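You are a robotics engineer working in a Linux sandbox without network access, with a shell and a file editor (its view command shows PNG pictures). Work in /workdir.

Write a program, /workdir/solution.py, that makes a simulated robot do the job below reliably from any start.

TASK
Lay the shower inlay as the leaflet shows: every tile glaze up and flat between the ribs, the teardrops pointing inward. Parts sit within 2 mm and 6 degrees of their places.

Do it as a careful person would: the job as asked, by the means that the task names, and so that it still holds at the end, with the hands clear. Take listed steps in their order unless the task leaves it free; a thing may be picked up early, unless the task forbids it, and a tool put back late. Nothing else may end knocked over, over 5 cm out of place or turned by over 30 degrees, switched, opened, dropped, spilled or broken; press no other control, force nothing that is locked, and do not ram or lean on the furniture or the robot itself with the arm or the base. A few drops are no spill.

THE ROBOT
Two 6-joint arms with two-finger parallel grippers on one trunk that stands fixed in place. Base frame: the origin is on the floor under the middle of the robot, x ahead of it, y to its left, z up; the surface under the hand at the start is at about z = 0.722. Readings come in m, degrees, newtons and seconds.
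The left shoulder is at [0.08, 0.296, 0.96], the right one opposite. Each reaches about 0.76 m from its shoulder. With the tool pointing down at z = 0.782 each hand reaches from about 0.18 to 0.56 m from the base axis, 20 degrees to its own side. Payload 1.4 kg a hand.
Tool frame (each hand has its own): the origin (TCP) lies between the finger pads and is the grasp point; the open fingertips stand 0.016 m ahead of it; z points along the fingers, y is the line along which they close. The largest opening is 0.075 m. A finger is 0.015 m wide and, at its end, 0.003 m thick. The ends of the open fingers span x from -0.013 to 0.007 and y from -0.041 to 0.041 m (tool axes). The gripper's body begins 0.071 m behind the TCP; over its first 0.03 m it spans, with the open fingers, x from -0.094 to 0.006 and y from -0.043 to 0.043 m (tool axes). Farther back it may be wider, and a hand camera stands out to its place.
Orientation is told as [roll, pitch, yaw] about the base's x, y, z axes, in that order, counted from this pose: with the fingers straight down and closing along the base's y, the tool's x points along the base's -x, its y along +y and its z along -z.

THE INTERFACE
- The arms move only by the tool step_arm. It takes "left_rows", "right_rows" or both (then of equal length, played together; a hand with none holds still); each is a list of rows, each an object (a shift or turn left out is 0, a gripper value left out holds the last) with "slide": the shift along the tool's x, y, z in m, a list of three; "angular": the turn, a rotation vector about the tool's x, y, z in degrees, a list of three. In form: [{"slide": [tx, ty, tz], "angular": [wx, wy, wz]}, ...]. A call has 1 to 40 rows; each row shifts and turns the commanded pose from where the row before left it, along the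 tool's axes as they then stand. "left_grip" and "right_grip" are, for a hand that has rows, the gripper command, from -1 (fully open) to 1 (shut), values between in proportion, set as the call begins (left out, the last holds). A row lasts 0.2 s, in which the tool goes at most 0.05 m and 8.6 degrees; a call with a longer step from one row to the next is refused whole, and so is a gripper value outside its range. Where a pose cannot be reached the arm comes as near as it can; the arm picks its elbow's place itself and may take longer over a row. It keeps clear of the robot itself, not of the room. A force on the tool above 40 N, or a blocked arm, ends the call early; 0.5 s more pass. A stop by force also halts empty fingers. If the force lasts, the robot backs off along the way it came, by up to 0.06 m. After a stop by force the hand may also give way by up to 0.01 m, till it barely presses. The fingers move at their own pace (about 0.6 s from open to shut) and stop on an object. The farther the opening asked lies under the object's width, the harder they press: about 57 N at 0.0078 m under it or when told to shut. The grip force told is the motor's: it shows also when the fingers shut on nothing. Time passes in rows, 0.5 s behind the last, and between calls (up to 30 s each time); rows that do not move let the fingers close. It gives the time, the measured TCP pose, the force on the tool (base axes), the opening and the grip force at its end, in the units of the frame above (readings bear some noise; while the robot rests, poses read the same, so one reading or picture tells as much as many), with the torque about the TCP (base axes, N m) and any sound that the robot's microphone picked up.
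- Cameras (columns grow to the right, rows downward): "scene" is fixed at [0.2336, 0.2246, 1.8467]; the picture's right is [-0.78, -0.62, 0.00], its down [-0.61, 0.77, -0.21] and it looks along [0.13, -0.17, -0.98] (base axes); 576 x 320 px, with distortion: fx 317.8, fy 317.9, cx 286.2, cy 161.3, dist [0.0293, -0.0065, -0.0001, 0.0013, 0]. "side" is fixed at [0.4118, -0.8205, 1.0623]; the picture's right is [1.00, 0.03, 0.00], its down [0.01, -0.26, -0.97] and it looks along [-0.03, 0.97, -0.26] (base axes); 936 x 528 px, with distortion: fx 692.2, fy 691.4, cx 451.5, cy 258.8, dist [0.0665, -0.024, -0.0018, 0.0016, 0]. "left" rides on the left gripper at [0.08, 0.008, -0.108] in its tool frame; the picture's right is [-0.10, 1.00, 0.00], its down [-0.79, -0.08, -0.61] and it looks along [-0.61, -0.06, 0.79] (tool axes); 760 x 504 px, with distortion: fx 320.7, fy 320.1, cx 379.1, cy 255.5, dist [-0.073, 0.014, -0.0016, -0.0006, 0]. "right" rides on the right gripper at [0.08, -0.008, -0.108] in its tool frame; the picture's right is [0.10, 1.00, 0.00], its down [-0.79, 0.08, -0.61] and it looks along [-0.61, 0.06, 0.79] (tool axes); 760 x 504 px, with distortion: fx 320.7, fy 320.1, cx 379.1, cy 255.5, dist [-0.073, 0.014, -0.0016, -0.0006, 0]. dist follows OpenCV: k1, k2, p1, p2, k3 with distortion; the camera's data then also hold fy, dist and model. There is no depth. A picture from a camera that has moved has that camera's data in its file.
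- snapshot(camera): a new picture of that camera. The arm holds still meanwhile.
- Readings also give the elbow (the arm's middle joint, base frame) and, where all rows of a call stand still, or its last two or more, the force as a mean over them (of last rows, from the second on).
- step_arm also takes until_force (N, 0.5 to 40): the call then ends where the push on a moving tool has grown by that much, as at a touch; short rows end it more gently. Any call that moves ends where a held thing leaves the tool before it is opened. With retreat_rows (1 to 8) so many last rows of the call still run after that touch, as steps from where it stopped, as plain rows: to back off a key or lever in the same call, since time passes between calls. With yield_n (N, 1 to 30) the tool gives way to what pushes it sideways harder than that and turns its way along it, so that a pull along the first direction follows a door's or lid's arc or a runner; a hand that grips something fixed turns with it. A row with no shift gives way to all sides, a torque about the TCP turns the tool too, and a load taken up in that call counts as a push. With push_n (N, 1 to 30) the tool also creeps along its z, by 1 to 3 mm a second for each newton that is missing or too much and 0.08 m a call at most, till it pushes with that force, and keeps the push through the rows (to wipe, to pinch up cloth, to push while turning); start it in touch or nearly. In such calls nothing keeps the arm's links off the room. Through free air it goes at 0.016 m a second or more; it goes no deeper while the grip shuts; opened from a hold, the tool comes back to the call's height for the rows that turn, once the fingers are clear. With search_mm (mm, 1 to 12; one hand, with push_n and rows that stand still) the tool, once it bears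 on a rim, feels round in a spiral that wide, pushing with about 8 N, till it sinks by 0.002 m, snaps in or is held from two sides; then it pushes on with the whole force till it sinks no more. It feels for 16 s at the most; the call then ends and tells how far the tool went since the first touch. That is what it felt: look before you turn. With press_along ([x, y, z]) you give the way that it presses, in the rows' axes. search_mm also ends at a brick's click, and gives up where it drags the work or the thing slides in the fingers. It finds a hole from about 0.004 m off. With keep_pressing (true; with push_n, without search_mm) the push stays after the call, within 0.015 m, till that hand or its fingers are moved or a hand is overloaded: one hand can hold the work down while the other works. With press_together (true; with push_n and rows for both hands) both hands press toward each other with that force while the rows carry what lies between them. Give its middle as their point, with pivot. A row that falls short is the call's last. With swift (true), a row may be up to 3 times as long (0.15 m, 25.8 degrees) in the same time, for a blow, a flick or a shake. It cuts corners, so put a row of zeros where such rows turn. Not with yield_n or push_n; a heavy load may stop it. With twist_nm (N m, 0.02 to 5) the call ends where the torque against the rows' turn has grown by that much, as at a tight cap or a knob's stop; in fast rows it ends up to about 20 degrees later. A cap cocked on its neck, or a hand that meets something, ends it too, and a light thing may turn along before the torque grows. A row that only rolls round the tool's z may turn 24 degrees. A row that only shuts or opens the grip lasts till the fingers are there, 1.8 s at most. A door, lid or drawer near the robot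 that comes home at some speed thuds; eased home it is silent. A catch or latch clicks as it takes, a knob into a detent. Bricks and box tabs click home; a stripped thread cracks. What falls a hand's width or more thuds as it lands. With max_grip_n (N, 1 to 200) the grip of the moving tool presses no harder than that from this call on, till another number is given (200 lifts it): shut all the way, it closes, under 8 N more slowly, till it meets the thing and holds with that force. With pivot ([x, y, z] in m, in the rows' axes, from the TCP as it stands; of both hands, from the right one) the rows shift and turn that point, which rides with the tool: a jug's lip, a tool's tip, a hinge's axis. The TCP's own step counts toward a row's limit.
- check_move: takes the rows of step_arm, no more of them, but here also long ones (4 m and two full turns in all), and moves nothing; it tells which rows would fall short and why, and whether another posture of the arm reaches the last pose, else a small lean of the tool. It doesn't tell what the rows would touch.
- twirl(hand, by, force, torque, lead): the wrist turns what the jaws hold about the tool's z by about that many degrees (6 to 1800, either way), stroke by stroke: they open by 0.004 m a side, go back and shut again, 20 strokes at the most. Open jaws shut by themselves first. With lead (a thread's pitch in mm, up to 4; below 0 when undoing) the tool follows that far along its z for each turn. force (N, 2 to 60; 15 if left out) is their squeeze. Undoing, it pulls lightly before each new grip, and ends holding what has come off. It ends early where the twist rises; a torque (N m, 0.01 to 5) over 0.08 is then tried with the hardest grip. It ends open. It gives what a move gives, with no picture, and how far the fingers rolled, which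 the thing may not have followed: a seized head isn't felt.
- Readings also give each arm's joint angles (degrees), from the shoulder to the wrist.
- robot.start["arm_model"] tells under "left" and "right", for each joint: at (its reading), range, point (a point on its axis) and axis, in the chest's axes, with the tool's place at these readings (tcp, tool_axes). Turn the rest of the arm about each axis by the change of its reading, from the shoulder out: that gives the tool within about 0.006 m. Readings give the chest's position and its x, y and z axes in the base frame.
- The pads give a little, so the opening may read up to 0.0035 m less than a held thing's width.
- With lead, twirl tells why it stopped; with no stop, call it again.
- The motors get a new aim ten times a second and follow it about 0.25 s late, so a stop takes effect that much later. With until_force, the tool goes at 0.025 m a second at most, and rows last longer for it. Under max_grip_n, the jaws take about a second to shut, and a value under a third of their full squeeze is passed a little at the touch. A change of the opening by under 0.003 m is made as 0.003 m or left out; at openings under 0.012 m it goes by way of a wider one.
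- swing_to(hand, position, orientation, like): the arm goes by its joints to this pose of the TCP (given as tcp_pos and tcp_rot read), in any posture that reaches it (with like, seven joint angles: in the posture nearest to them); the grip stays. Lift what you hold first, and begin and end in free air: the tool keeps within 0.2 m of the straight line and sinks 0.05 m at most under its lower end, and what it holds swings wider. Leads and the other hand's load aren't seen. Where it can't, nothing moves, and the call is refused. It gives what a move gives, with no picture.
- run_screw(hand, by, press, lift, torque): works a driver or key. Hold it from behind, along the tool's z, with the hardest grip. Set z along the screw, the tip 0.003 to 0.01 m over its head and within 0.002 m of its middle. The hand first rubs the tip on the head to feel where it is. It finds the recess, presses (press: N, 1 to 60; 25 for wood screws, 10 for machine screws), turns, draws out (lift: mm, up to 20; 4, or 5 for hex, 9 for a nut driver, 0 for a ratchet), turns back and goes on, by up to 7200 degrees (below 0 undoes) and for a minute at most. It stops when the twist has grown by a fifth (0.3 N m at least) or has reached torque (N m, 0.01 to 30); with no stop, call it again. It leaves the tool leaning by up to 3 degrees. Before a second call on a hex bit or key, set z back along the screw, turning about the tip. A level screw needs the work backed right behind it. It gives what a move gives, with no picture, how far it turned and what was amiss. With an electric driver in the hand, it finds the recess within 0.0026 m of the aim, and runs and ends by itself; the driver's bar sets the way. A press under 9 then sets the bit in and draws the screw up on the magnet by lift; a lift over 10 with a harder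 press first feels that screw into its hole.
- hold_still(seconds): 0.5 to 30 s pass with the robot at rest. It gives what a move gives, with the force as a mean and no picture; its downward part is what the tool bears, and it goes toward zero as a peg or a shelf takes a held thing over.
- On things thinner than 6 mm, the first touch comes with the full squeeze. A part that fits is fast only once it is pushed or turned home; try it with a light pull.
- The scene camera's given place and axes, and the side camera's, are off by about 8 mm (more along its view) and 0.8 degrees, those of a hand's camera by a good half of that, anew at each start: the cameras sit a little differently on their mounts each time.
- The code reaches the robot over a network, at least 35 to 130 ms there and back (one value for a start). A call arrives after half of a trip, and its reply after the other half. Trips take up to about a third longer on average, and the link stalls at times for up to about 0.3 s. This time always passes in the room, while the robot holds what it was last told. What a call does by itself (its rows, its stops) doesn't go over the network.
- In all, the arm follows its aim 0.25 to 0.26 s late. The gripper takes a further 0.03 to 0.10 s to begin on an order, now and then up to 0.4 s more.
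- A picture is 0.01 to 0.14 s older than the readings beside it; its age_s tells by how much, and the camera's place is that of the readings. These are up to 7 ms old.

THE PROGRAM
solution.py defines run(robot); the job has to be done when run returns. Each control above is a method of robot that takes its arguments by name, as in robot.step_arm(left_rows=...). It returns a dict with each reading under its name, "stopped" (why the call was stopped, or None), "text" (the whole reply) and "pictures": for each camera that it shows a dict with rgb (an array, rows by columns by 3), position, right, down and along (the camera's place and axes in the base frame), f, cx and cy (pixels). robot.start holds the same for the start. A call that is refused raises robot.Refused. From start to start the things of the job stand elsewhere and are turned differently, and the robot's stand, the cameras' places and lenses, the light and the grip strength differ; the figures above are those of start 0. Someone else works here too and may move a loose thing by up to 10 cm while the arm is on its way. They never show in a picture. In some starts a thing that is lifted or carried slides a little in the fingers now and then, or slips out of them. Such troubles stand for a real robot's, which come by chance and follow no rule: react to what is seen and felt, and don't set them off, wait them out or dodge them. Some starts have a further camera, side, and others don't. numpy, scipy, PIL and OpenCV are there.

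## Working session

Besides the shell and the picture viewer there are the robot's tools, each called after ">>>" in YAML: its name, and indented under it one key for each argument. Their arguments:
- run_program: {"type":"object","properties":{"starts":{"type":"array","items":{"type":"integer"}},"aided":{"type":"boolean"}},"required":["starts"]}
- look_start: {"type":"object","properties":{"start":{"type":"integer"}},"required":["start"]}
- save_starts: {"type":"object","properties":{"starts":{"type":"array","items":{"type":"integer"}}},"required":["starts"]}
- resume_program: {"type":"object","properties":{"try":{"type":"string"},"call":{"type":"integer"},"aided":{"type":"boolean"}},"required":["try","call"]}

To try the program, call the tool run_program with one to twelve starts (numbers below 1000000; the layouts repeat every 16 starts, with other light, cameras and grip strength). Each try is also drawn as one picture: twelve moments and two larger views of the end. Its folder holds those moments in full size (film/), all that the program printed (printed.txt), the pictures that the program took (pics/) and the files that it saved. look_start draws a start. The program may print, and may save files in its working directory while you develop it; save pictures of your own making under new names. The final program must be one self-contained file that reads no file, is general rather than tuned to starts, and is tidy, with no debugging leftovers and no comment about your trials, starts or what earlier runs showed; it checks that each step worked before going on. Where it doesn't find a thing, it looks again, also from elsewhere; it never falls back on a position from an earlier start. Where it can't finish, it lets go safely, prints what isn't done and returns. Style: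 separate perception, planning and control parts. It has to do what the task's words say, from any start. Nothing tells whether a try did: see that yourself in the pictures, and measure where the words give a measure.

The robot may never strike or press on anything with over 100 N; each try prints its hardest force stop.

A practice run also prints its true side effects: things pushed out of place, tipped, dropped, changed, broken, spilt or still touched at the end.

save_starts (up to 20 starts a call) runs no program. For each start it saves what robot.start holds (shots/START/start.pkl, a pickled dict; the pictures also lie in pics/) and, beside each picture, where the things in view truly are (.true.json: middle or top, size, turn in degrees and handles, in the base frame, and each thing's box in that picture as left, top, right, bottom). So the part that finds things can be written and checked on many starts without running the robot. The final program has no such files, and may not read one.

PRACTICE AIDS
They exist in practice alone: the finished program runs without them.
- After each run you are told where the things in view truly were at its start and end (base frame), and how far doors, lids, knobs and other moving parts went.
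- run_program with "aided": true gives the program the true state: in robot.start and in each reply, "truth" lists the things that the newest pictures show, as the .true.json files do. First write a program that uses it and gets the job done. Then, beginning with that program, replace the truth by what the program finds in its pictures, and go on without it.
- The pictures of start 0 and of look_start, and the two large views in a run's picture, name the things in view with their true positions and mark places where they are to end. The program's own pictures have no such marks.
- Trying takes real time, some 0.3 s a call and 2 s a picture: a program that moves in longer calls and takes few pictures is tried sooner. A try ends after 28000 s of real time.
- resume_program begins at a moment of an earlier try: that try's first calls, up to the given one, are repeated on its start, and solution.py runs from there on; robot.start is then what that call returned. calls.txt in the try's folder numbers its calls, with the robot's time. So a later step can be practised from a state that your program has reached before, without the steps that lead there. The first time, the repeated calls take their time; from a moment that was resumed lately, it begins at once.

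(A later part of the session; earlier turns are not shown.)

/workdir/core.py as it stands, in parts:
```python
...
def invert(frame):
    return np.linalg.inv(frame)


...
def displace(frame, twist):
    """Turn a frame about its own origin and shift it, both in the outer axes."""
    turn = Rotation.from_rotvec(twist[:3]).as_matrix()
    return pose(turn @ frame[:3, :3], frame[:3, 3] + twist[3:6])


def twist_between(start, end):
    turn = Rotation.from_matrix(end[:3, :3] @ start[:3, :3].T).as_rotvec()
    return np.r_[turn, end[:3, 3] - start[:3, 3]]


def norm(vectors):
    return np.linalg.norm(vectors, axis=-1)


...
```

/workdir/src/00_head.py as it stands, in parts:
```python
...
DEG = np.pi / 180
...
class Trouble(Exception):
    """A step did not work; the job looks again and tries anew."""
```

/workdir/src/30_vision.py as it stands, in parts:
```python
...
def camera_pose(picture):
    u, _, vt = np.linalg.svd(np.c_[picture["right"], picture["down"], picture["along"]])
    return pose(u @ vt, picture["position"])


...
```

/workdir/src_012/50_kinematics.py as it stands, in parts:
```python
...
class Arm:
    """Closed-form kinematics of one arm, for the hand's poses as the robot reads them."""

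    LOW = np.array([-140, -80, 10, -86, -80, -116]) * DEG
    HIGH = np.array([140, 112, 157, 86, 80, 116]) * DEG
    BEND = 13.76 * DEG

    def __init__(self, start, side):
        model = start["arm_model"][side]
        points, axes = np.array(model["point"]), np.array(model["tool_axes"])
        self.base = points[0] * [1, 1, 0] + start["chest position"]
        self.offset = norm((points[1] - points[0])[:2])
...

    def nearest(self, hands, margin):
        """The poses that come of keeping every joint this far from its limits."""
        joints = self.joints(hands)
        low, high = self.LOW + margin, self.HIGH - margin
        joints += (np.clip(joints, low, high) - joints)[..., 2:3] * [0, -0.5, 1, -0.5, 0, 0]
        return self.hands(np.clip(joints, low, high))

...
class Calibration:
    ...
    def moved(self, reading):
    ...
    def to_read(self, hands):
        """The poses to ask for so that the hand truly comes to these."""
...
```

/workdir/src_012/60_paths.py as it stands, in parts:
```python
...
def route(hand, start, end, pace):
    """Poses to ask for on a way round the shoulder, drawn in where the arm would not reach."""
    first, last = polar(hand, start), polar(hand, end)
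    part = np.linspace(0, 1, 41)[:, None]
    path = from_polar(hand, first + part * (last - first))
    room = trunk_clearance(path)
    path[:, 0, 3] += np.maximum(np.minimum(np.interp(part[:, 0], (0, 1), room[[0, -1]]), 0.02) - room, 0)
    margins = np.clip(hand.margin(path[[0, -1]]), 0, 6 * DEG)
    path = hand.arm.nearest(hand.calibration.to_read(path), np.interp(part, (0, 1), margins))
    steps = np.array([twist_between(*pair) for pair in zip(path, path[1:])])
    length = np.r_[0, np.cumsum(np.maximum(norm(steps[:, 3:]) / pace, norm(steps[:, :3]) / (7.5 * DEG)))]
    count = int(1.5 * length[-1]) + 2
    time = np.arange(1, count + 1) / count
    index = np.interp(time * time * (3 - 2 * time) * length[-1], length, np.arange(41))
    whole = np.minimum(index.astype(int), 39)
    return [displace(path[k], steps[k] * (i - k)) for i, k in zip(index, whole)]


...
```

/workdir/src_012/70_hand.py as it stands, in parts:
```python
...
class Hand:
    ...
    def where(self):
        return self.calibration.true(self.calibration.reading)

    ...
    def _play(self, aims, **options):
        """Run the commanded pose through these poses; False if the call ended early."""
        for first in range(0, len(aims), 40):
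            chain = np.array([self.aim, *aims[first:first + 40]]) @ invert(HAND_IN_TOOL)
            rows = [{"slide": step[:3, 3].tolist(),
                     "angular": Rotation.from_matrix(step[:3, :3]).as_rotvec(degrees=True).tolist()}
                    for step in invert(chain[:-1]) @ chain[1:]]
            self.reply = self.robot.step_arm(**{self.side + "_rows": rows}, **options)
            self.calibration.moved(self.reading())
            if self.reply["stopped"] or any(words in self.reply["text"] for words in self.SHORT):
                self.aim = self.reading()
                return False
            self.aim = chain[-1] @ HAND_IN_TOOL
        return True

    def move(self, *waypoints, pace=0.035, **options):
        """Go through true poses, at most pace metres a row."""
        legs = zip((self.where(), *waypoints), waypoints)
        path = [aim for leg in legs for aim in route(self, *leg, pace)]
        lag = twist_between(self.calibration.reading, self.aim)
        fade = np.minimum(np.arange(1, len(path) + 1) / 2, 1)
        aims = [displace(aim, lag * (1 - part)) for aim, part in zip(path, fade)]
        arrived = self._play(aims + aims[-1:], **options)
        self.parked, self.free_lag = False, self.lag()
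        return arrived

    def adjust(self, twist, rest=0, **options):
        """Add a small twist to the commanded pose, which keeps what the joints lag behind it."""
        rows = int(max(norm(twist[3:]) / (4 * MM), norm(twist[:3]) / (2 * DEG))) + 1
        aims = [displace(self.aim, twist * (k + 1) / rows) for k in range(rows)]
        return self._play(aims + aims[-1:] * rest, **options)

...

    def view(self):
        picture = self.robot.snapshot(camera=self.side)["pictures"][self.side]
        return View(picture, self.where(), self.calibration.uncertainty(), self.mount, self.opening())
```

```bash
cd /workdir && ls runs | tail -30; ls runs/012_start8; sed -n 1,200p runs/012_start8/log.txt | cut -c1-200 | head -120
```

```text
006_start29
006_start3
006_start5
007_start0
007_start10
007_start13
007_start5
007_start6
007_start7
008_start0
008_start2
009_start2
010_start14
010_start2
010_start5
010_start8
011_start2
011_start5
011_start8
012_start1
012_start10
012_start13
012_start6
012_start8
013_start6
014_start6
015_start6
016_start13
016_start6
016_start8
calls.txt
film
film.png
log.pkl
log.txt
pics
printed.txt
solution.py
  #0 l sure11 d[ 0.    0.24 -0.12 -0.36 -2.8   0.79] z73.6 loose 2
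  #1 l sure11 d[-0.26  0.12 -0.19  0.53 -3.35  0.74] z75.6 loose 6
  #2 r sure11 d[-0.23 -0.07 -0.11  0.52 -1.05  0.02] z75.4 loose 10
  #3 r sure11 d[-0.37  0.1   0.05 -1.46  3.93  1.57] z83.0 loose 10
  #4 l sure11 d[-0.28 -0.51  0.46  4.89  1.39  1.81] z146.4 loose 15
  #5 r sure11 d[ 0.09 -0.53 -0.42  6.08 -1.11  0.91] z155.0 loose 20
LOOSE green 0.6876 -0.1019 -102.3 0.59
LOOSE blue 0.5886 0.244 -153.6 0.5
LOOSE red 0.577 -0.2069 8.9 0.67
LOOSE black 0.6022 -0.2852 88.8 1.02
LOOSE white 0.4842 0.2616 36.0 0.33
LOOSE green 0.7248 0.1519 86.8 0.83
LOOSE white 0.597 0.3537 12.3 0.95
LOOSE white 0.6124 -0.1231 -3.7 0.56
LOOSE white 0.5109 0.3481 10.4 0.39
LOOSE blue 0.3796 0.2642 100.7 0.29
LOOSE red 0.3748 0.3701 -12.4 0.35
LOOSE yellow 0.432 0.5001 -0.8 0.53
LOOSE yellow 0.5597 0.4755 -15.4 0.6
LOOSE black 0.4698 0.4403 47.6 0.46
LOOSE blue 0.4965 -0.2135 -97.6 0.42
LOOSE blue 0.4087 -0.2298 3.7 0.32
LOOSE white 0.4758 -0.096 1.8 0.36
LOOSE white 0.37 -0.1065 7.3 0.3
LOOSE black 0.5258 -0.29 -11.2 0.47
LOOSE black 0.3474 -0.2048 31.4 0.29
TRAY 0.5062 0.0696 -1.83 missing set() looks 6
PLAN drag green right 5.34 [ 687.64 -101.91  722.  ] [-102.35   -0.      0.  ] spot [-0.59 10.86 17.35] att [-87.86 -10.    30.  ] way [-35.   -60.62] None 4.2s t 69.5
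  #6 r sure11 d[-0.16  0.2  -0.07 -1.17  0.3   0.46] z60.5 loose 20
  #7 r sure11 d[-0.13 -0.05  0.2  -0.74  2.1   0.5 ] z26.7
    adjust [ 0.01  0.2  -0.29  0.44 -1.72 -5.35] lag [-0.89  0.03 -2.03] F [-2.4 -0.7  1.2]
  #8 r sure11 d[-0.11 -0.    0.08 -0.35  0.46  0.07] z18.4
    adjust [ 0.19 -0.17  0.09  1.26 -0.31  2.93] lag [ 1.06 -0.47  1.3 ] F [-3.3 -0.5  1.3]
  #9 r sure11 d[-0.05  0.03  0.17 -0.89  1.43  0.2 ] z24.8
    adjust [ 0.16  0.2   0.12 -1.36 -0.49 -3.41] lag [-0.24 -1.25 -1.19] F [ 3.4  1.8 -1.2]
  #10 r sure11 d[-0.05  0.04  0.03 -0.12  0.54 -0.47] z18.6
    adjust [-0.28 -0.28 -0.12  1.34  0.93  2.78] lag [ 0.29 -0.67 -0.19] F [ 3.4  0.4 -0.9]
  #11 r sure11 d[-0.07  0.11 -0.04 -0.31 -1.61 -0.59] z21.8
    adjust [-0.    0.01  0.    0.03  0.07 -9.52] lag [ 0.18 -1.14  1.55] F [1.8 1.  0.1]
    adjust [ -0.3   -0.18  -0.01 -33.03 -62.9   -0.16] lag [1.8  0.78 1.93] F [ 0.4 -0.4  0.1]
    adjust [ 0.02 -0.    0.    1.36  2.61 13.12] lag [ 0.54 -0.47  0.02] F [ 1.1 -0.5 -0.3]
  #12 r sure10 d[-0.01 -0.12  0.06  0.38  1.24  1.2 ] z56.3 loose 20
PLAN take green right 4.76 [ 667.2  -116.65  722.  ] [-105.28   -0.      0.  ] grasp [180.  10. -21.] [63.2  0.9  7.1] 27.2 green tile at (-94, 0) mm in the tray 3.4s t 96.1
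  #13 r sure11 d[ 0.17  0.02  0.23 -0.8   4.52 -0.04] z51.0 loose 20
  #14 r sure11 d[ 0.05 -0.2   0.13  0.11  1.06  1.34] z26.1
    adjust [ -0.2    0.07  -0.25  -2.16  -0.32 -18.95] lag [ 0.66 -0.26  2.51] F [2.4 1.4 2.1]
  #15 r sure11 d[-0.06 -0.08 -0.16  0.83 -0.8   0.43] z6.9
    adjust [0.2  0.3  0.23 0.22 1.61 0.17] lag [ 1.45 -0.91  2.59] F [-2.4 -2.2  0.7]
  #16 r sure11 d[ 0.04 -0.1  -0.    0.45  0.43  0.66] z7.5
  took 13.4 50.1 grip [ 60.51   0.   -21.48] [-179.95    9.97    0.27]
  #17 r sure11 d[-0.5  -0.18 -0.03  0.37 -2.27 -0.06] z49.7 load 0.63/50 g[ 61.5    0.02 -21.2 ][-179.94   11.53    0.32] w13.4
    adjust [  2.2    0.06   0.1   -0.13   4.55 -13.07] lag [-1.62 -3.9  -1.14] F [ 1.4  1.4 -1.6]
  #18 r sure11 d[-0.2   0.01  0.14 -1.03  0.42 -0.47] z33.0 load 0.93/62 g[ 62.87   0.27 -21.26][-179.73   10.43    0.51] w13.4
    adjust [ 0.   -0.   -0.17  2.44 -0.82  3.25] lag [-0.51 -2.12  0.11] F [-1.2 -1.1 -1.7]
  #19 r sure11 d[ 0.01 -0.09  0.12 -0.54  1.01  0.44] z37.9 load 0.77/80 g[ 61.95   0.24 -21.06][-179.77   11.33    0.46] w13.4
    adjust [ 0.   -0.   -0.16 -0.54 -2.11  0.  ] lag [-1.22 -3.81 -1.49] F [ 3.1  3.  -1.4]
  #20 r sure11 d[-0.03  0.09  0.12 -0.9   0.27 -0.78] z35.6 load 0.91/84 g[ 61.62   0.22 -21.05][-179.79   11.42    0.5 ] w13.4
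    adjust [ 0.    0.   -0.09  0.97  1.36 -0.  ] lag [-0.4  -2.98  0.91] F [-2.  -2.2 -0.2]
  #21 r sure11 d[ 0.02 -0.08  0.    0.57  0.17  0.44] z38.4 load 0.89/89 g[ 61.69   0.31 -20.99][-179.73   11.34    0.56] w13.4
    adjust [-0.   -0.   -0.12 -0.86 -0.32  0.  ] lag [-0.49 -3.33 -0.49] F [ 0.4  1.5 -1.6]
  #22 r sure11 d[ 0.01 -0.   -0.04 -0.25 -0.35  0.01] z37.1 load 0.77/78 g[ 61.6    0.2  -21.06][-179.75   11.45    0.47] w13.4
  steer True z 17.9 err [0.67 0.01 0.76] [0.19 0.44 0.28]
  #23 r sure11 d[ 0.   -0.01 -0.   -0.01 -0.01 -0.01] z37.1 load 0.79/78 g[ 61.67   0.2  -21.06][-179.75   11.5     0.44] w13.4
    adjust [-0.   -0.   -0.12 -0.26  0.46 -7.36] lag [-0.91 -3.13  0.97] F [-0.8 -0.1 -1. ]
  #24 r sure11 d[ 0.02 -0.06 -0.05  0.59 -0.03  0.05] z31.2 load 0.79/90 g[ 61.25   0.23 -20.95][-179.74   11.74    0.5 ] w13.4
    adjust [ 0.    0.    0.18 -0.27  0.5  -1.99] lag [-1.41 -2.9   0.96] F [ 0.9  0.5 -0.4]
  #25 r sure11 d[-0.03  0.   -0.06  0.7  -0.47  0.15] z29.3 load 0.81/88 g[ 61.25   0.25 -20.9 ][-179.73   11.87    0.49] w13.4
  steer True z 10.9 err [0.65 0.72 0.3 ] [-0.32  0.58  0.54]
  #26 r sure11 d[-0.01  0.01  0.   -0.   -0.01  0.02] z29.3 load 0.80/88 g[ 61.19   0.26 -20.9 ][-179.73   11.85    0.5 ] w13.4
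    adjust [-0.    0.    0.24 -0.42 -2.6  -0.  ] lag [-1.2  -2.83 -0.54] F [ 0.4  1.7 -0.8]
  #27 r sure11 d[-0.05 -0.    0.19 -1.46  0.98 -0.18] z27.7 load 0.90/73 g[ 62.2    0.2  -21.18][-179.84   11.03    0.45] w13.4
    adjust [-0.   -0.   -0.1   0.96 -2.24  0.  ] lag [-0.64 -1.53 -0.84] F [ 2.3  3.  -1.6]
  #28 r sure11 d[ 0.01  0.05  0.03 -0.54  0.41 -0.2 ] z27.2 load 0.79/89 g[ 61.68   0.25 -21.  ][-179.82   11.39    0.52] w13.4
    adjust [ 0.   -0.   -0.07  0.15 -0.72  0.  ] lag [-0.71 -1.05 -0.54] F [ 1.4  2.7 -1.4]
  #29 r sure11 d[ 0.03  0.03  0.07 -0.25  0.37 -0.02] z27.5 load 0.84/86 g[ 61.86   0.33 -20.96][-179.75   11.39    0.56] w13.4
    adjust [ 0.   -0.   -0.15  0.18 -0.86  0.  ] lag [-0.91 -0.2  -0.74] F [ 0.9  1.  -2. ]
  #30 r sure11 d[ 0.02 -0.06  0.01  0.02 -0.03 -0.05] z27.2 load 0.81/90 g[ 61.57   0.19 -21.  ][-179.86   11.55    0.47] w13.4
    adjust [-0.    0.    0.1   0.08 -0.65  0.  ] lag [-1.09  0.45 -0.74] F [ 0.1  1.4 -1.4]
  #31 r sure11 d[ 0.   -0.02  0.    0.07  0.01 -0.01] z27.2 load 0.74/99 g[ 58.04   0.23 -20.9 ][-179.88   11.3     0.53] w13.4
    adjust [-0.67  0.26  0.12  0.24  2.45  1.25] lag [-0.23 -1.7   0.71] F [-2.1 -2.1 -1.4]
  #32 r sure11 d[-0.01 -0.01 -0.05  0.5  -0.52  0.35] z30.5 load 0.78/88 g[ 60.8    0.29 -20.73][-179.91   12.2     0.59] w13.4
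    adjust [ 0.    0.    0.2  -1.06  0.29 -2.17] lag [-0.96 -0.86  0.48] F [ 1.7  0.5 -0.7]
  #33 r sure11 d[-0.02  0.03 -0.09  0.59 -0.55 -0.2 ] z27.8 load 0.82/87 g[ 60.63   0.16 -20.81][-179.87   12.46    0.42] w13.4
    adjust [ 1.05 -0.12 -0.18 -0.5  -0.03 -0.89] lag [-0.76 -1.69 -0.83] F [-1.7 -1.5 -0.7]
  #34 r sure11 d[-0.01 -0.01  0.14 -0.81  0.99  0.13] z25.6 load 0.65/99 g[ 57.62   0.28 -20.97][-179.92   10.77    0.59] w13.4
    adjust [-1.3   0.28 -0.07  0.64  2.72  3.92] lag [-0.72 -2.66  0.86] F [-0.7 -1.2 -0.4]
  #35 r sure11 d[-0.02 -0.05 -0.16  1.11 -1.26  0.16] z31.5 load 0.80/88 g[ 61.09   0.3  -20.78][-179.82   12.02    0.56] w13.4
  steer False z 9.8 err [-0.92  1.83  2.87] [-0.35  1.08  0.02]
  #36 r sure11 d[-0.06  0.12  0.03 -0.38 -0.14 -0.76] z43.2 load 0.66/44 g[ 60.32   0.01 -21.48][-179.97    9.92    0.29] w13.4
    adjust [ 0.    0.    0.29  1.17  5.78 -4.94] lag [-1.06 -2.62  0.63] F [-1.1 -1.6 -1.3]
  #37 r sure11 d[-0.05 -0.06 -0.06  0.64 -0.46  0.39] z41.1 load 0.86/92 g[ 62.02   0.19 -21.12][-179.89   11.15    0.45] w13.4
    adjust [ 0.   -0.    0.19 -1.03 -0.94 -3.95] lag [-1.75 -3.59 -1.02] F [ 1.1  1.1 -0.7]
  #38 r sure11 d[-0.01  0.01 -0.04 -0.21 -0.21 -0.11] z35.4 load 0.78/78 g[ 61.53   0.22 -20.97][-179.75   11.55    0.44] w13.4
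    adjust [ 1.36 -0.26 -0.13  0.34  0.69 -0.2 ] lag [-2.08 -3.93 -1.03] F [ 0.9  1.  -1.6]
  #39 r sure11 d[-0.08 -0.    0.23 -1.29  1.32 -0.12] z34.9 load 0.91/62 g[ 62.96   0.2  -21.31][-179.87   10.42    0.42] w13.4
    adjust [-0.   -0.   -0.13  2.03 -2.28  0.79] lag [-1.02 -3.52 -0.12] F [ 3.7  2.7 -3. ]
  #40 r sure11 d[-0.02  0.06  0.15 -0.62  0.43 -0.65] z36.0 load 0.80/89 g[ 61.88   0.26 -20.98][-179.79   11.48    0.48] w13.4
    adjust [-0.    0.   -0.11 -0.48  0.4   0.  ] lag [-1.18 -3.23 -0.72] F [ 0.7  1.3 -1.8]
  #41 r sure11 d[ 0.02 -0.09 -0.09  0.59 -0.5   0.48] z36.0 load 0.78/91 g[ 61.77   0.24 -21.02][-179.83   11.41    0.48] w13.4
    adjust [ 0.   -0.   -0.08 -0.58  0.4   0.  ] lag [-0.6  -3.62 -0.72] F [ 1.6  0.8 -0.8]
  #42 r sure11 d[ 0.   -0.01 -0.   -0.02 -0.01  0.04] z36.0 load 0.78/91 g[ 61.78   0.24 -21.02][-179.85   11.42    0.46] w13.4
    adjust [ 0.   -0.   -0.08 -0.57  0.4   0.  ] lag [-1.2  -3.19 -0.82] F [ 0.3  0.5 -1.3]
  #43 r sure11 d[-0.03  0.02 -0.16  0.86 -0.76 -0.06] z35.8 load 0.77/91 g[ 61.57   0.2  -21.02][-179.85   11.54    0.45] w13.4
    adjust [-0.   -0.   -0.   -0.47  0.54  0.  ] lag [-1.65 -3.77 -0.82] F [ 1.9  1.5 -1.5]
  #44 r sure11 d[-0.02  0.03 -0.06  0.09 -0.55 -0.18] z35.7 load 0.79/85 g[ 61.43   0.21 -21.  ][-179.77   11.56    0.45] w13.4
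    adjust [ 0.   -0.   -0.03  0.1   1.   -0.  ] lag [-1.43 -3.41 -0.72] F [ 0.6  0.7 -1.7]
  #45 r sure11 d[ 0.01 -0.   -0.   -0.04 -0.14 -0.02] z35.7 load 0.82/91 g[ 61.46   0.17 -21.03][-179.83   11.65    0.39] w13.4
  steer True z 17.9 err [ 0.02  0.62 -0.08] [-0.41  0.1  -0.07]
  #46 r sure11 d[ 0.   -0.    0.   -0.   -0.   -0.01] z35.7 load 0.81/91 g[ 61.41   0.15 -21.06][-179.84   11.61    0.4 ] w13.4
    adjust [-0.   -0.    0.3  -0.24  0.05 -6.54] lag [-1.39 -3.53  1.52] F [ 0.2 -0.7 -0.5]
  #47 r sure11 d[ 0.01 -0.1   0.01  0.08  0.24  0.59] z32.1 load 0.80/91 g[ 61.33   0.14 -21.01][-179.87   11.79    0.38] w13.4
    adjust [-0.   -0.    0.3  -0.16 -0.1  -3.28] lag [-1.68 -3.24  0.2 ] F [0.4 0.6 0.1]
  #48 r sure11 d[-0.04  0.06 -0.06  0.2  -0.05 -0.03] z27.4 load 0.80/90 g[ 61.68   0.15 -21.07][-179.95   11.48    0.42] w13.4
  steer True z 10.9 err [-0.49 -0.2  -1.76] [-0.12  0.22 -0.25]
  #49 r sure11 d[-0.    0.01 -0.   -0.   -0.    0.01] z27.4 load 0.78/91 g[ 61.71   0.15 -21.1 ][-179.97   11.4     0.44] w13.4
    adjust [ 0.    0.    0.09  0.01 -3.87  0.  ] lag [-1.69 -2.37 -0.8 ] F [ 1.4  1.4 -1.9]
  #50 r sure11 d[-0.05 -0.01  0.26 -1.26  0.96 -0.36] z26.0 load 0.86/72 g[ 62.32   0.14 -21.23][-179.97   11.05    0.4 ] w13.4
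    adjust [-0.    0.   -0.06  1.1  -2.72  1.94] lag [-0.77 -1.53 -0.64] F [ 0.7  1.8 -2.1]
  #51 r sure11 d[ 0.05  0.01  0.12 -0.72  0.9  -0.14] z28.1 load 0.78/90 g[ 61.55   0.19 -20.98][-179.89   11.64    0.43] w13.4
    adjust [-0.    0.   -0.12  0.03 -0.61  0.  ] lag [-1.07 -0.76 -0.24] F [ 1.6  2.4 -1.9]
```

```bash
cd /workdir && python show.py 012_start8 2,6,18,25,30,34 f
```

```text
(no output)
```

View /workdir/tmp/v.png

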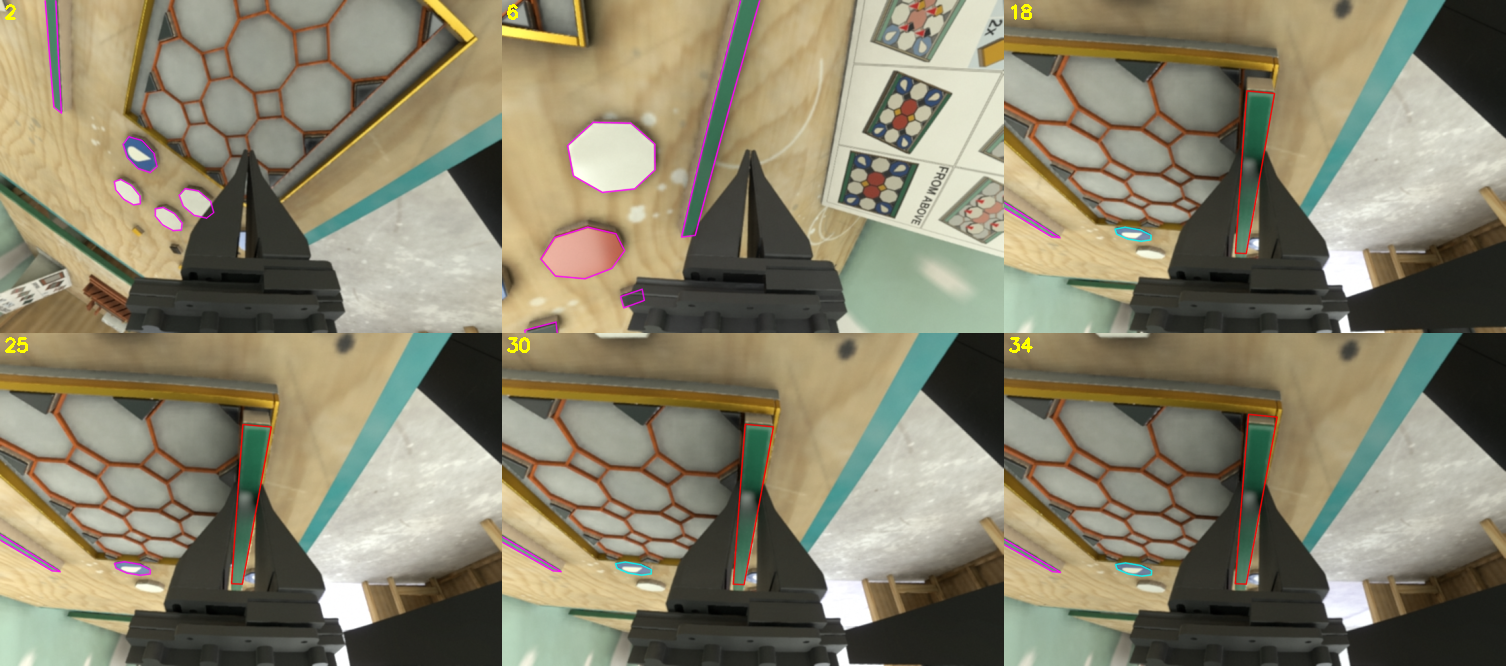

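```bash
cd /workdir && python - <<'E'
import re
def sub(path,a,b,n=1):
    s=open(path).read(); assert s.count(a)>=1,(path,a); assert n is None or s.count(a)==n,(path,a,s.count(a)); open(path,'w').write(s.replace(a,b))
k='src/50_kinematics.py'
sub(k,'[-140, -80, 10, -86','[-140, -80, 12, -86')
sub(k,'''    def nearest(self, hands, margin):
        """The poses that come of keeping every joint this far from its limits."""
        joints = self.joints(hands)
        low, high = self.LOW + margin, self.HIGH - margin
''','''    def nearest(self, hands, margin=0.0, bend=0.0):
        """The poses that come of keeping every joint this far from its limits, and the elbow bent."""
        joints = self.joints(hands)
        low, high = self.LOW + margin, self.HIGH - margin
        low = np.where(np.arange(6) == 2, np.maximum(low, bend), low)
''')
p='src/60_paths.py'
sub(p,'''    path = hand.arm.nearest(hand.calibration.to_read(path), np.interp(part, (0, 1), margins))
    steps = np.array([twist_between(*pair) for pair in zip(path, path[1:])])
    length = np.r_[0, np.cumsum(np.maximum(norm(steps[:, 3:]) / pace, norm(steps[:, :3]) / (7.5 * DEG)))]
''','''    path = hand.calibration.to_read(path)
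    bulge = 25 * DEG * np.sin(np.pi * part) * min(norm((end - start)[:2, 3]) / 0.2, 1)
    bend = np.minimum(np.interp(part, (0, 1), hand.arm.joints(path[[0, -1]])[:, 2]) + bulge, 45 * DEG)
    path = hand.arm.nearest(path, np.interp(part, (0, 1), margins), bend)
    steps = np.array([twist_between(*pair) for pair in zip(path, path[1:])])
    swing = np.abs(np.diff(hand.arm.joints(path)[:, :4], axis=0)).max(1)
    rows = np.max([norm(steps[:, 3:]) / pace, norm(steps[:, :3]) / (7.5 * DEG), swing / (5 * DEG)], axis=0)
    length = np.r_[0, np.cumsum(rows)]
''')
h='src/70_hand.py'
sub(h,'''            self.reply = self.robot.step_arm(**{self.side + "_rows": rows}, **options)
''','''            try:
                self.reply = self.robot.step_arm(**{self.side + "_rows": rows}, **options)
            except self.robot.Refused as refusal:
                raise Trouble(f"a move was refused: {refusal}") from refusal
''')
sub(h,'''        arrived = self._play(aims + aims[-1:], **options)
''','''        stretched = self.arm.joints(aims[-1])[2] < 30 * DEG
        arrived = self._play(aims + aims[-1:] * (6 if stretched else 1), **options)
''')
sub(h,'''        aims = [displace(self.aim, twist * (k + 1) / rows) for k in range(rows)]
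''','''        aims = [self.arm.nearest(displace(self.aim, twist * (k + 1) / rows)) for k in range(rows)]
''')
sub(h,'''    def view(self):
        picture = self.robot.snapshot(camera=self.side)["pictures"][self.side]
''','''    def wait(self):
        self.reply = self.robot.hold_still(seconds=1.5)

    def view(self):
        picture = self.robot.snapshot(camera=self.side)["pictures"][self.side]
        self.calibration.moved(camera_pose(picture) @ invert(self.nominal_mount))
''')
E
python build.py; cat y2.py | head -30; ls runs/012_start8/pics | head -4; python - <<'E'
import json,glob
f=sorted(glob.glob('/workdir/runs/012_start8/pics/*.json'))[8]
print(open(f).read()[:900])
E
cat w8.py; cat w9.py
```

```text
from show import *
import glob,json,sys
from PIL import Image
def readings(run):
    L=load(run);S=pickle.load(open('shots/%d/start.pkl'%(int(run.split('start')[1])%16),'rb'))
    fs=sorted(glob.glob(f'runs/{run}/pics/*_left.png')+glob.glob(f'runs/{run}/pics/*_right.png'))
    key={}
    for f in fs: key[np.asarray(Image.open(f).convert('RGB'))[::40,::40].tobytes()]=f
    class R: start=S
    H={s:Hand(R,s) for s in ('left','right')}
    out=[]
    for e in L:
        f=key.get(cv2.imdecode(e['rgb'],1)[::40,::40].tobytes())
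        if f is None: out.append(None);continue
        j=json.load(open(f[:-4]+'.json'));j=j.get('camera',j)
        out.append(camera_pose(j)@invert(H[e['side']].nominal_mount))
    return L,H,out
if __name__=='__main__':
    L,H,R=readings(sys.argv[1])
    for n in map(int,sys.argv[2].split(',')):
        e,r=L[n],R[n]
        if r is not None: print(n,e['side'][0],'forecast',twist_between(r,e['start'])*U,'fit',twist_between(r,e['hand'])*U,'J',(H[e['side']].arm.joints(r)/DEG).round(0))
000_left.json
000_left.png
000_right.json
000_right.png
{"position": [0.362, 0.0929, 1.009], "right": [0.897, 0.4086, 0.1687], "down": [0.24, -0.7706, 0.5905], "along": [0.3712, -0.4892, -0.7892], "f": 320.7, "cx": 379.1, "cy": 255.5, "fy": 320.1, "dist": [-0.073, 0.014, -0.0016, -0.0006, 0], "model": "radial", "age_s": 0.049}
from w4 import *
from collections import defaultdict
runs=(('011_start2',23),('011_start5',13),('011_start8',9),('008_start0',17),('008_start2',17))
G=defaultdict(list);sc=[]
for run,last in runs:
    for e in load(run)[:last]:
        if e['load']: continue
        v=mkview(e);v.covariance=np.diag(np.r_[[2*DEG]*3,[8*MM]*3]**2);tray=Body(TRAY_MODEL,e['tray'])
        res=fit(v,[tray],reaches=(4,2.5,2,2,2,2))
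        if tray.seen<300 or tray.score<.7 or norm(v.camera()[:3,3]-e['tray'][:3,3])>.33: continue
        sc.append(tray.score)
        edges,pix,miss,cl=res;F=invert(v.camera())@tray.pose
        loc=apply(invert(F),edges.points);tan=edges.tangents@F[:3,:3]
        nrm=unit(v.project(edges.points+1e-5*edges.tangents)-v.project(edges.points))@[[0,1],[-1,0]];nrm*=np.sign((nrm*edges.outward).sum(1))[:,None]
        g=pixel_gradient(v,edges.points,nrm)@F[:3,:3]*MM
        for p,t,gg,m,c,ins,out in zip(loc,tan,g,miss,cl,edges.inside,edges.outside):
            if abs(t[2])>.1 or c<.5: continue
            if MATERIALS[ins]=='brass':
                ax=0 if abs(t[1])>.9 else 1
                key=('bar','uv'[ax],round(abs(p[ax])/MM*2)/2 if 0 else ('in' if abs(p[ax])<(INNER[ax]+OUTER[ax])/2 else 'out'),round(p[2]/RIM),MATERIALS[out]);G[key].append((gg[ax]*np.sign(p[ax]),gg[2],m))
            elif abs(t[1])>.9 and abs(p[0])>.08:
                key=('longrib',int(np.round((abs(p[0])-.0855)/.000885)),int(round(p[2]/MM)));G[key].append((gg[0]*np.sign(p[0]),gg[2],m))
            else:
                key=('rib',int(round(p[2]/MM)));G[key].append((np.hypot(gg[0],gg[1]),gg[2],m))
print(len(sc),np.mean(sc))
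for k in sorted(G,key=str):
    A=np.array(G[k])
    if len(A)<60: continue
    s=least_squares(lambda x:A[:,:2]@x-A[:,2],[0,0],loss='cauchy',f_scale=.4);sd=np.sqrt(np.diag(np.linalg.inv(s.jac.T@s.jac)))*.4
    print(k,len(A),'d',s.x,'sd',sd,'mean miss',np.median(A[:,2]).round(2),'rms',np.median(np.abs(s.fun)).round(2))
im=np.full((500,1200,3),255,np.uint8)
for j,k in enumerate((('bar','u','out',1,'wood'),('bar','u','in',0,'board'),('bar','v','out',1,'wood'))):
    A=np.array(G[k]);s=A[:,1]/A[:,0];d=A[:,2]/A[:,0]
    for a,b in zip(s,d): cv2.circle(im,(int(400*j+100+a*200),int(250-b*100)),1,(0,0,0),-1)
    cv2.line(im,(400*j,250),(400*j+390,250),(0,0,255));cv2.line(im,(400*j+100,50),(400*j+100,450),(0,0,255));cv2.line(im,(400*j+300,150),(400*j+300,350),(255,0,0))
cv2.imwrite('tmp/v.png',im)
from w1 import *
def layout(run):
    W=World()
    for l in open(f'runs/{run}/log.txt'):
        f=l.split()
        if f and f[0]=='LOOSE': W.loose.append(Tile(f[1],flat(float(f[2]),float(f[3]),TABLE,float(f[4])*DEG)))
        if f and f[0]=='TRAY': W.tray=Body(TRAY_MODEL,flat(float(f[1]),float(f[2]),FLOOR,float(f[3])*DEG));break
    return W
if __name__=='__main__':
    for run in sys.argv[1:]: print(run);simulate(layout(run),mk(),False)
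```

```bash
cd /workdir && grep -n "bulge\|def wait\|Refused\|stretched" src/*.py && cat w1.py | head -70
```

```text
src/30_vision.py:143:        bulge = (model.left[rim] + model.right[rim]) @ frame[:3, :3].T
src/30_vision.py:144:        outward = unit(normal[:, :2]) * np.sign((normal * bulge).sum(1))[:, None]
src/60_paths.py:29:    bulge = 25 * DEG * np.sin(np.pi * part) * min(norm((end - start)[:2, 3]) / 0.2, 1)
src/60_paths.py:30:    bend = np.minimum(np.interp(part, (0, 1), hand.arm.joints(path[[0, -1]])[:, 2]) + bulge, 45 * DEG)
src/70_hand.py:58:            except self.robot.Refused as refusal:
src/70_hand.py:74:        stretched = self.arm.joints(aims[-1])[2] < 30 * DEG
src/70_hand.py:75:        arrived = self._play(aims + aims[-1:] * (6 if stretched else 1), **options)
src/70_hand.py:94:    def wait(self):
from core import *
import pickle,time,sys
np.set_printoptions(suppress=True,linewidth=200,precision=2)
class R: pass
def mk(st=0):
    r=R();r.start=pickle.load(open(f'shots/{st}/start.pkl','rb'));return [Hand(r,s) for s in('left','right')]
def ang(T): return angles_of(T)/DEG
L0="""green 0.58 0.02 -71
blue 0.61 0.22 -149
green 0.6 0.4 -103
black 0.36 0.48 25
yellow 0.37 0.54 19
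yellow 0.28 0.49 47
blue 0.3 0.32 90
white 0.38 0.43 -2
white 0.5 0.35 2
white 0.46 0.42 11
red 0.26 0.41 31
black 0.35 -0.24 -20
black 0.28 -0.24 7
red 0.56 -0.14 1
black 0.55 -0.25 41
blue 0.29 -0.14 15
blue 0.41 -0.14 -172
white 0.4 -0.06 1
white 0.48 -0.04 -1
white 0.29 -0.02 11"""
def simulate(W,H,verbose=True):
    PL=Planner(W,H);tt=0
    for step in W.steps:
        n=0
        while not all(s.filled for s in step) and n<12:
            n+=1;t0=time.time();p=PL.choose([s for s in step if not s.filled]);dt=time.time()-t0;tt+=dt
            if not np.isfinite(p.cost): print('NO PLAN',[str(s) for s in step if not s.filled],[t.pose[:2,3] for t in W.loose if t.kind==step[0].kind],round(dt,1));break
            if isinstance(p,Drag):
                spot=apply(invert(p.tile.pose),p.contact[:3,3]);t=p.tile
                for k in range(10): t=dragged(t,spot,p.way/10)
                print('  drag',p.tile.kind,p.hand.side,f'{p.cost:.2f}',p.tile.pose[:2,3],ang(p.tile.pose)[0].round(),'spot',spot/MM,'att',ang(p.contact),'way',p.way/MM,'->',t.pose[:2,3],ang(t.pose)[0].round(),f'{dt:.1f}s')
                W.loose.remove(p.tile);W.loose.append(t)
            else:
                if verbose or p.cost>3 or not p.slot or p.tile.shape=='strip': print('  take',p.tile.kind,p.hand.side,f'{p.cost:.2f}',p.tile.pose[:2,3],'grasp',ang(p.grasp),(p.grasp[:3,3]/MM).round(1),round(p.opening/MM,1),'slot' if p.slot else 'TABLE',p.goal[:2,3],f'{dt:.1f}s')
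                W.loose.remove(p.tile)
                if p.slot: p.slot.filled=True
                else: W.loose.append(Tile(p.tile.kind,p.goal))
    print('total',round(tt,1))
if __name__=='__main__':
    H=mk();W=World();W.tray=Body(TRAY_MODEL,flat(.4,.14,FLOOR,0))
    for l in L0.split('\n'):
        k,x,y,a=l.split();W.loose.append(Tile(k,flat(float(x),float(y),TABLE,float(a)*DEG)))
    simulate(W,H)
```

```bash
cd /workdir && grep -n "PLAN\|TROUBLE\|!!\|CHECK" runs/012_start13/log.txt | cut -c1-170 | head -20; grep -n "PLAN\|TROUBLE\|!!\|CHECK" runs/012_start6/log.txt | cut -c1-170 | head -30; python show.py 012_start13 17,18,19,20,21,22 fn
```

```text
36:PLAN take green left 1.36 [428.03 670.22 722.  ] [ 0.27 -0.    0.  ] grasp [-0. -0.  8.] [-50.6   0.1   8.5] 27.2 green tile at (-94, 0) mm in the tray 0.2s t 108.9
38:TROUBLE the tile is not where it was
39:PLAN take green left 5.98 [655.22 159.97 722.  ] [-94.46  -0.     0.  ] grasp [-0.  5. 26.] [-64.3   0.5   8.5] 27.2 green tile at (-94, 0) mm in the tray 7.8s t 118.3
45:  !! play left stopped in row 24 (left hand): the held thing left the tool; the commanded pose is now the measured one t: 143.5 | left_tcp_pos: [0.4796, 0.0571, 0.7983
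46:TROUBLE the left hand did not get there
48:PLAN drag green left 34.54 [742.67 -11.99 722.  ] [97.15 -0.    0.  ] spot [99.74 -1.53 18.21] att [ 87.39 -10.   -55.  ] way [ 0. 90.] None 0.7s t 152.4
50:TROUBLE the tile is not where it was
53:PLAN drag green right 8.37 [730.38 -28.05 722.  ] [96.71 -0.    0.  ] spot [  0.01 -10.15  18.21] att [-83.1   0.   55. ] way [-77.94 -45.  ] None 2.4s t 114.9
70:PLAN drag green right 10.76 [742.77 -16.07 722.  ] [96.68 -0.    0.  ] spot [-54.31  -9.98  18.21] att [123.26  -0.   -55.  ] way [-90.   0.] None 3.9s t 251.6
73:TROUBLE the tile is not where it was
80:PLAN drag green right 10.71 [742.77 -16.07 722.  ] [96.68 -0.    0.  ] spot [-54.31  -9.98  18.21] att [123.26 -10.   -55.  ] way [-77.94 -45.  ] None 4.0s t 313.4
82:TROUBLE the tile is not where it was
89:PLAN drag green right 9.12 [698.19  27.07 722.  ] [97.1 -0.   0. ] spot [ 1.38 -9.77 18.01] att [-33.1  30.   48. ] way [-77.94 -45.  ] None 5.8s t 353.9
104:PLAN drag green right 6.90 [677.    18.43 722.  ] [93.99 -0.    0.  ] spot [  0.29 -10.65  17.74] att [-77.99  -0.    40.  ] way [-35.   -60.62] None 7.5s t 427.7
107:TROUBLE the tile is not where it was
114:PLAN drag green right 7.38 [677.56  18.48 722.  ] [94.27 -0.    0.  ] spot [  0.8  -10.51  17.74] att [-63.  10.  40.] way [-43.3 -25. ] None 7.3s t 494.3
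119:TROUBLE the tile is not where it was
126:PLAN drag green right 7.96 [675.74  17.65 722.  ] [94.25 -0.    0.  ] spot [-54.34 -10.56  17.74] att [112.74  -0.   -40.  ] way [-51.96 -30.  ] None 7.5s t 577.6
129:TROUBLE the tile is not where it was
136:PLAN drag green right 7.37 [675.74  17.65 722.  ] [94.25 -0.    0.  ] spot [ 1.65 -9.85 17.74] att [-32.99  30.    40.  ] way [-35.   -60.62] None 7.6s t 631.5
33:PLAN drag green left 5.90 [699.56 293.47 722.  ] [-1.12 -0.    0.  ] spot [-100.    0.   16.] att [-0.47 20.    0.  ] way [-50.   0.] None 5.7s t 118.1
45:PLAN take green left 5.19 [681.57 294.51 722.  ] [-1.21 -0.    0.  ] grasp [-0. 20.  0.] [-76.7   0.    9.5] 27.2 green tile at (94, 0) mm in the tray 6.4s t 151.0
47:TROUBLE the tile is not where it was
51:PLAN take green left 5.64 [681.56 294.09 722.  ] [-1.31 -0.    0.  ] grasp [-0. 20.  0.] [-76.7   0.    9.5] 27.2 green tile at (94, 0) mm in the tray 6.6s t 183.9
53:TROUBLE the tile is not where it was
56:PLAN take green left 5.78 [681.85 293.93 722.  ] [-1.22 -0.    0.  ] grasp [-0. 15.  0.] [-92.4   0.    9.5] 27.2 green tile at (94, 0) mm in the tray 6.8s t 204.6
94:CHECK green tile at (94, 0) mm in the tray 43
97:PLAN drag green right 5.07 [ 719.46 -147.17  722.  ] [81.75 -0.    0.  ] spot [  0.74 -10.53  17.74] att [-77.21  -0.    40.  ] way [-77.94 -45.  ] None 4.4s t 110.2
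106:PLAN take green right 3.00 [ 657.23 -157.96  722.  ] [68.39 -0.    0.  ] grasp [ -0.   5. -15.] [-79.3  -0.5   7.5] 27.2 green tile at (-94, 0) mm in the tray 0.1s t 
109:TROUBLE the tile is not where it was
110:PLAN take green right 3.25 [ 657.23 -157.96  722.  ] [68.39 -0.    0.  ] grasp [ -0.  10. -15.] [-63.2  -0.5   7.5] 27.2 green tile at (-94, 0) mm in the tray 0.1s t 
116:  !! play right stopped in row 24 (right hand): the force on the tool passed its limit at 40 N (the readings are from after the stop); the commanded pose is now the m
117:TROUBLE the right hand did not get there
118:  !! play right stopped in row 8 (right hand): the force on the tool changed by as much as was asked; the commanded pose now lies on the row's line, as far along as t
126:NO PLAN ['green tile at (-94, 0) mm in the tray'] [] 0.0s
127:TROUBLE no tile can be had
134:NO PLAN ['green tile at (-94, 0) mm in the tray'] [] 0.0s
135:TROUBLE no tile can be had
142:NO PLAN ['green tile at (-94, 0) mm in the tray'] [] 0.0s
143:TROUBLE no tile can be had
150:NO PLAN ['green tile at (-94, 0) mm in the tray'] [] 0.0s
151:TROUBLE no tile can be had
158:NO PLAN ['green tile at (-94, 0) mm in the tray'] [] 0.0s
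159:TROUBLE no tile can be had
166:NO PLAN ['green tile at (-94, 0) mm in the tray'] [] 0.0s
167:TROUBLE no tile can be had
```

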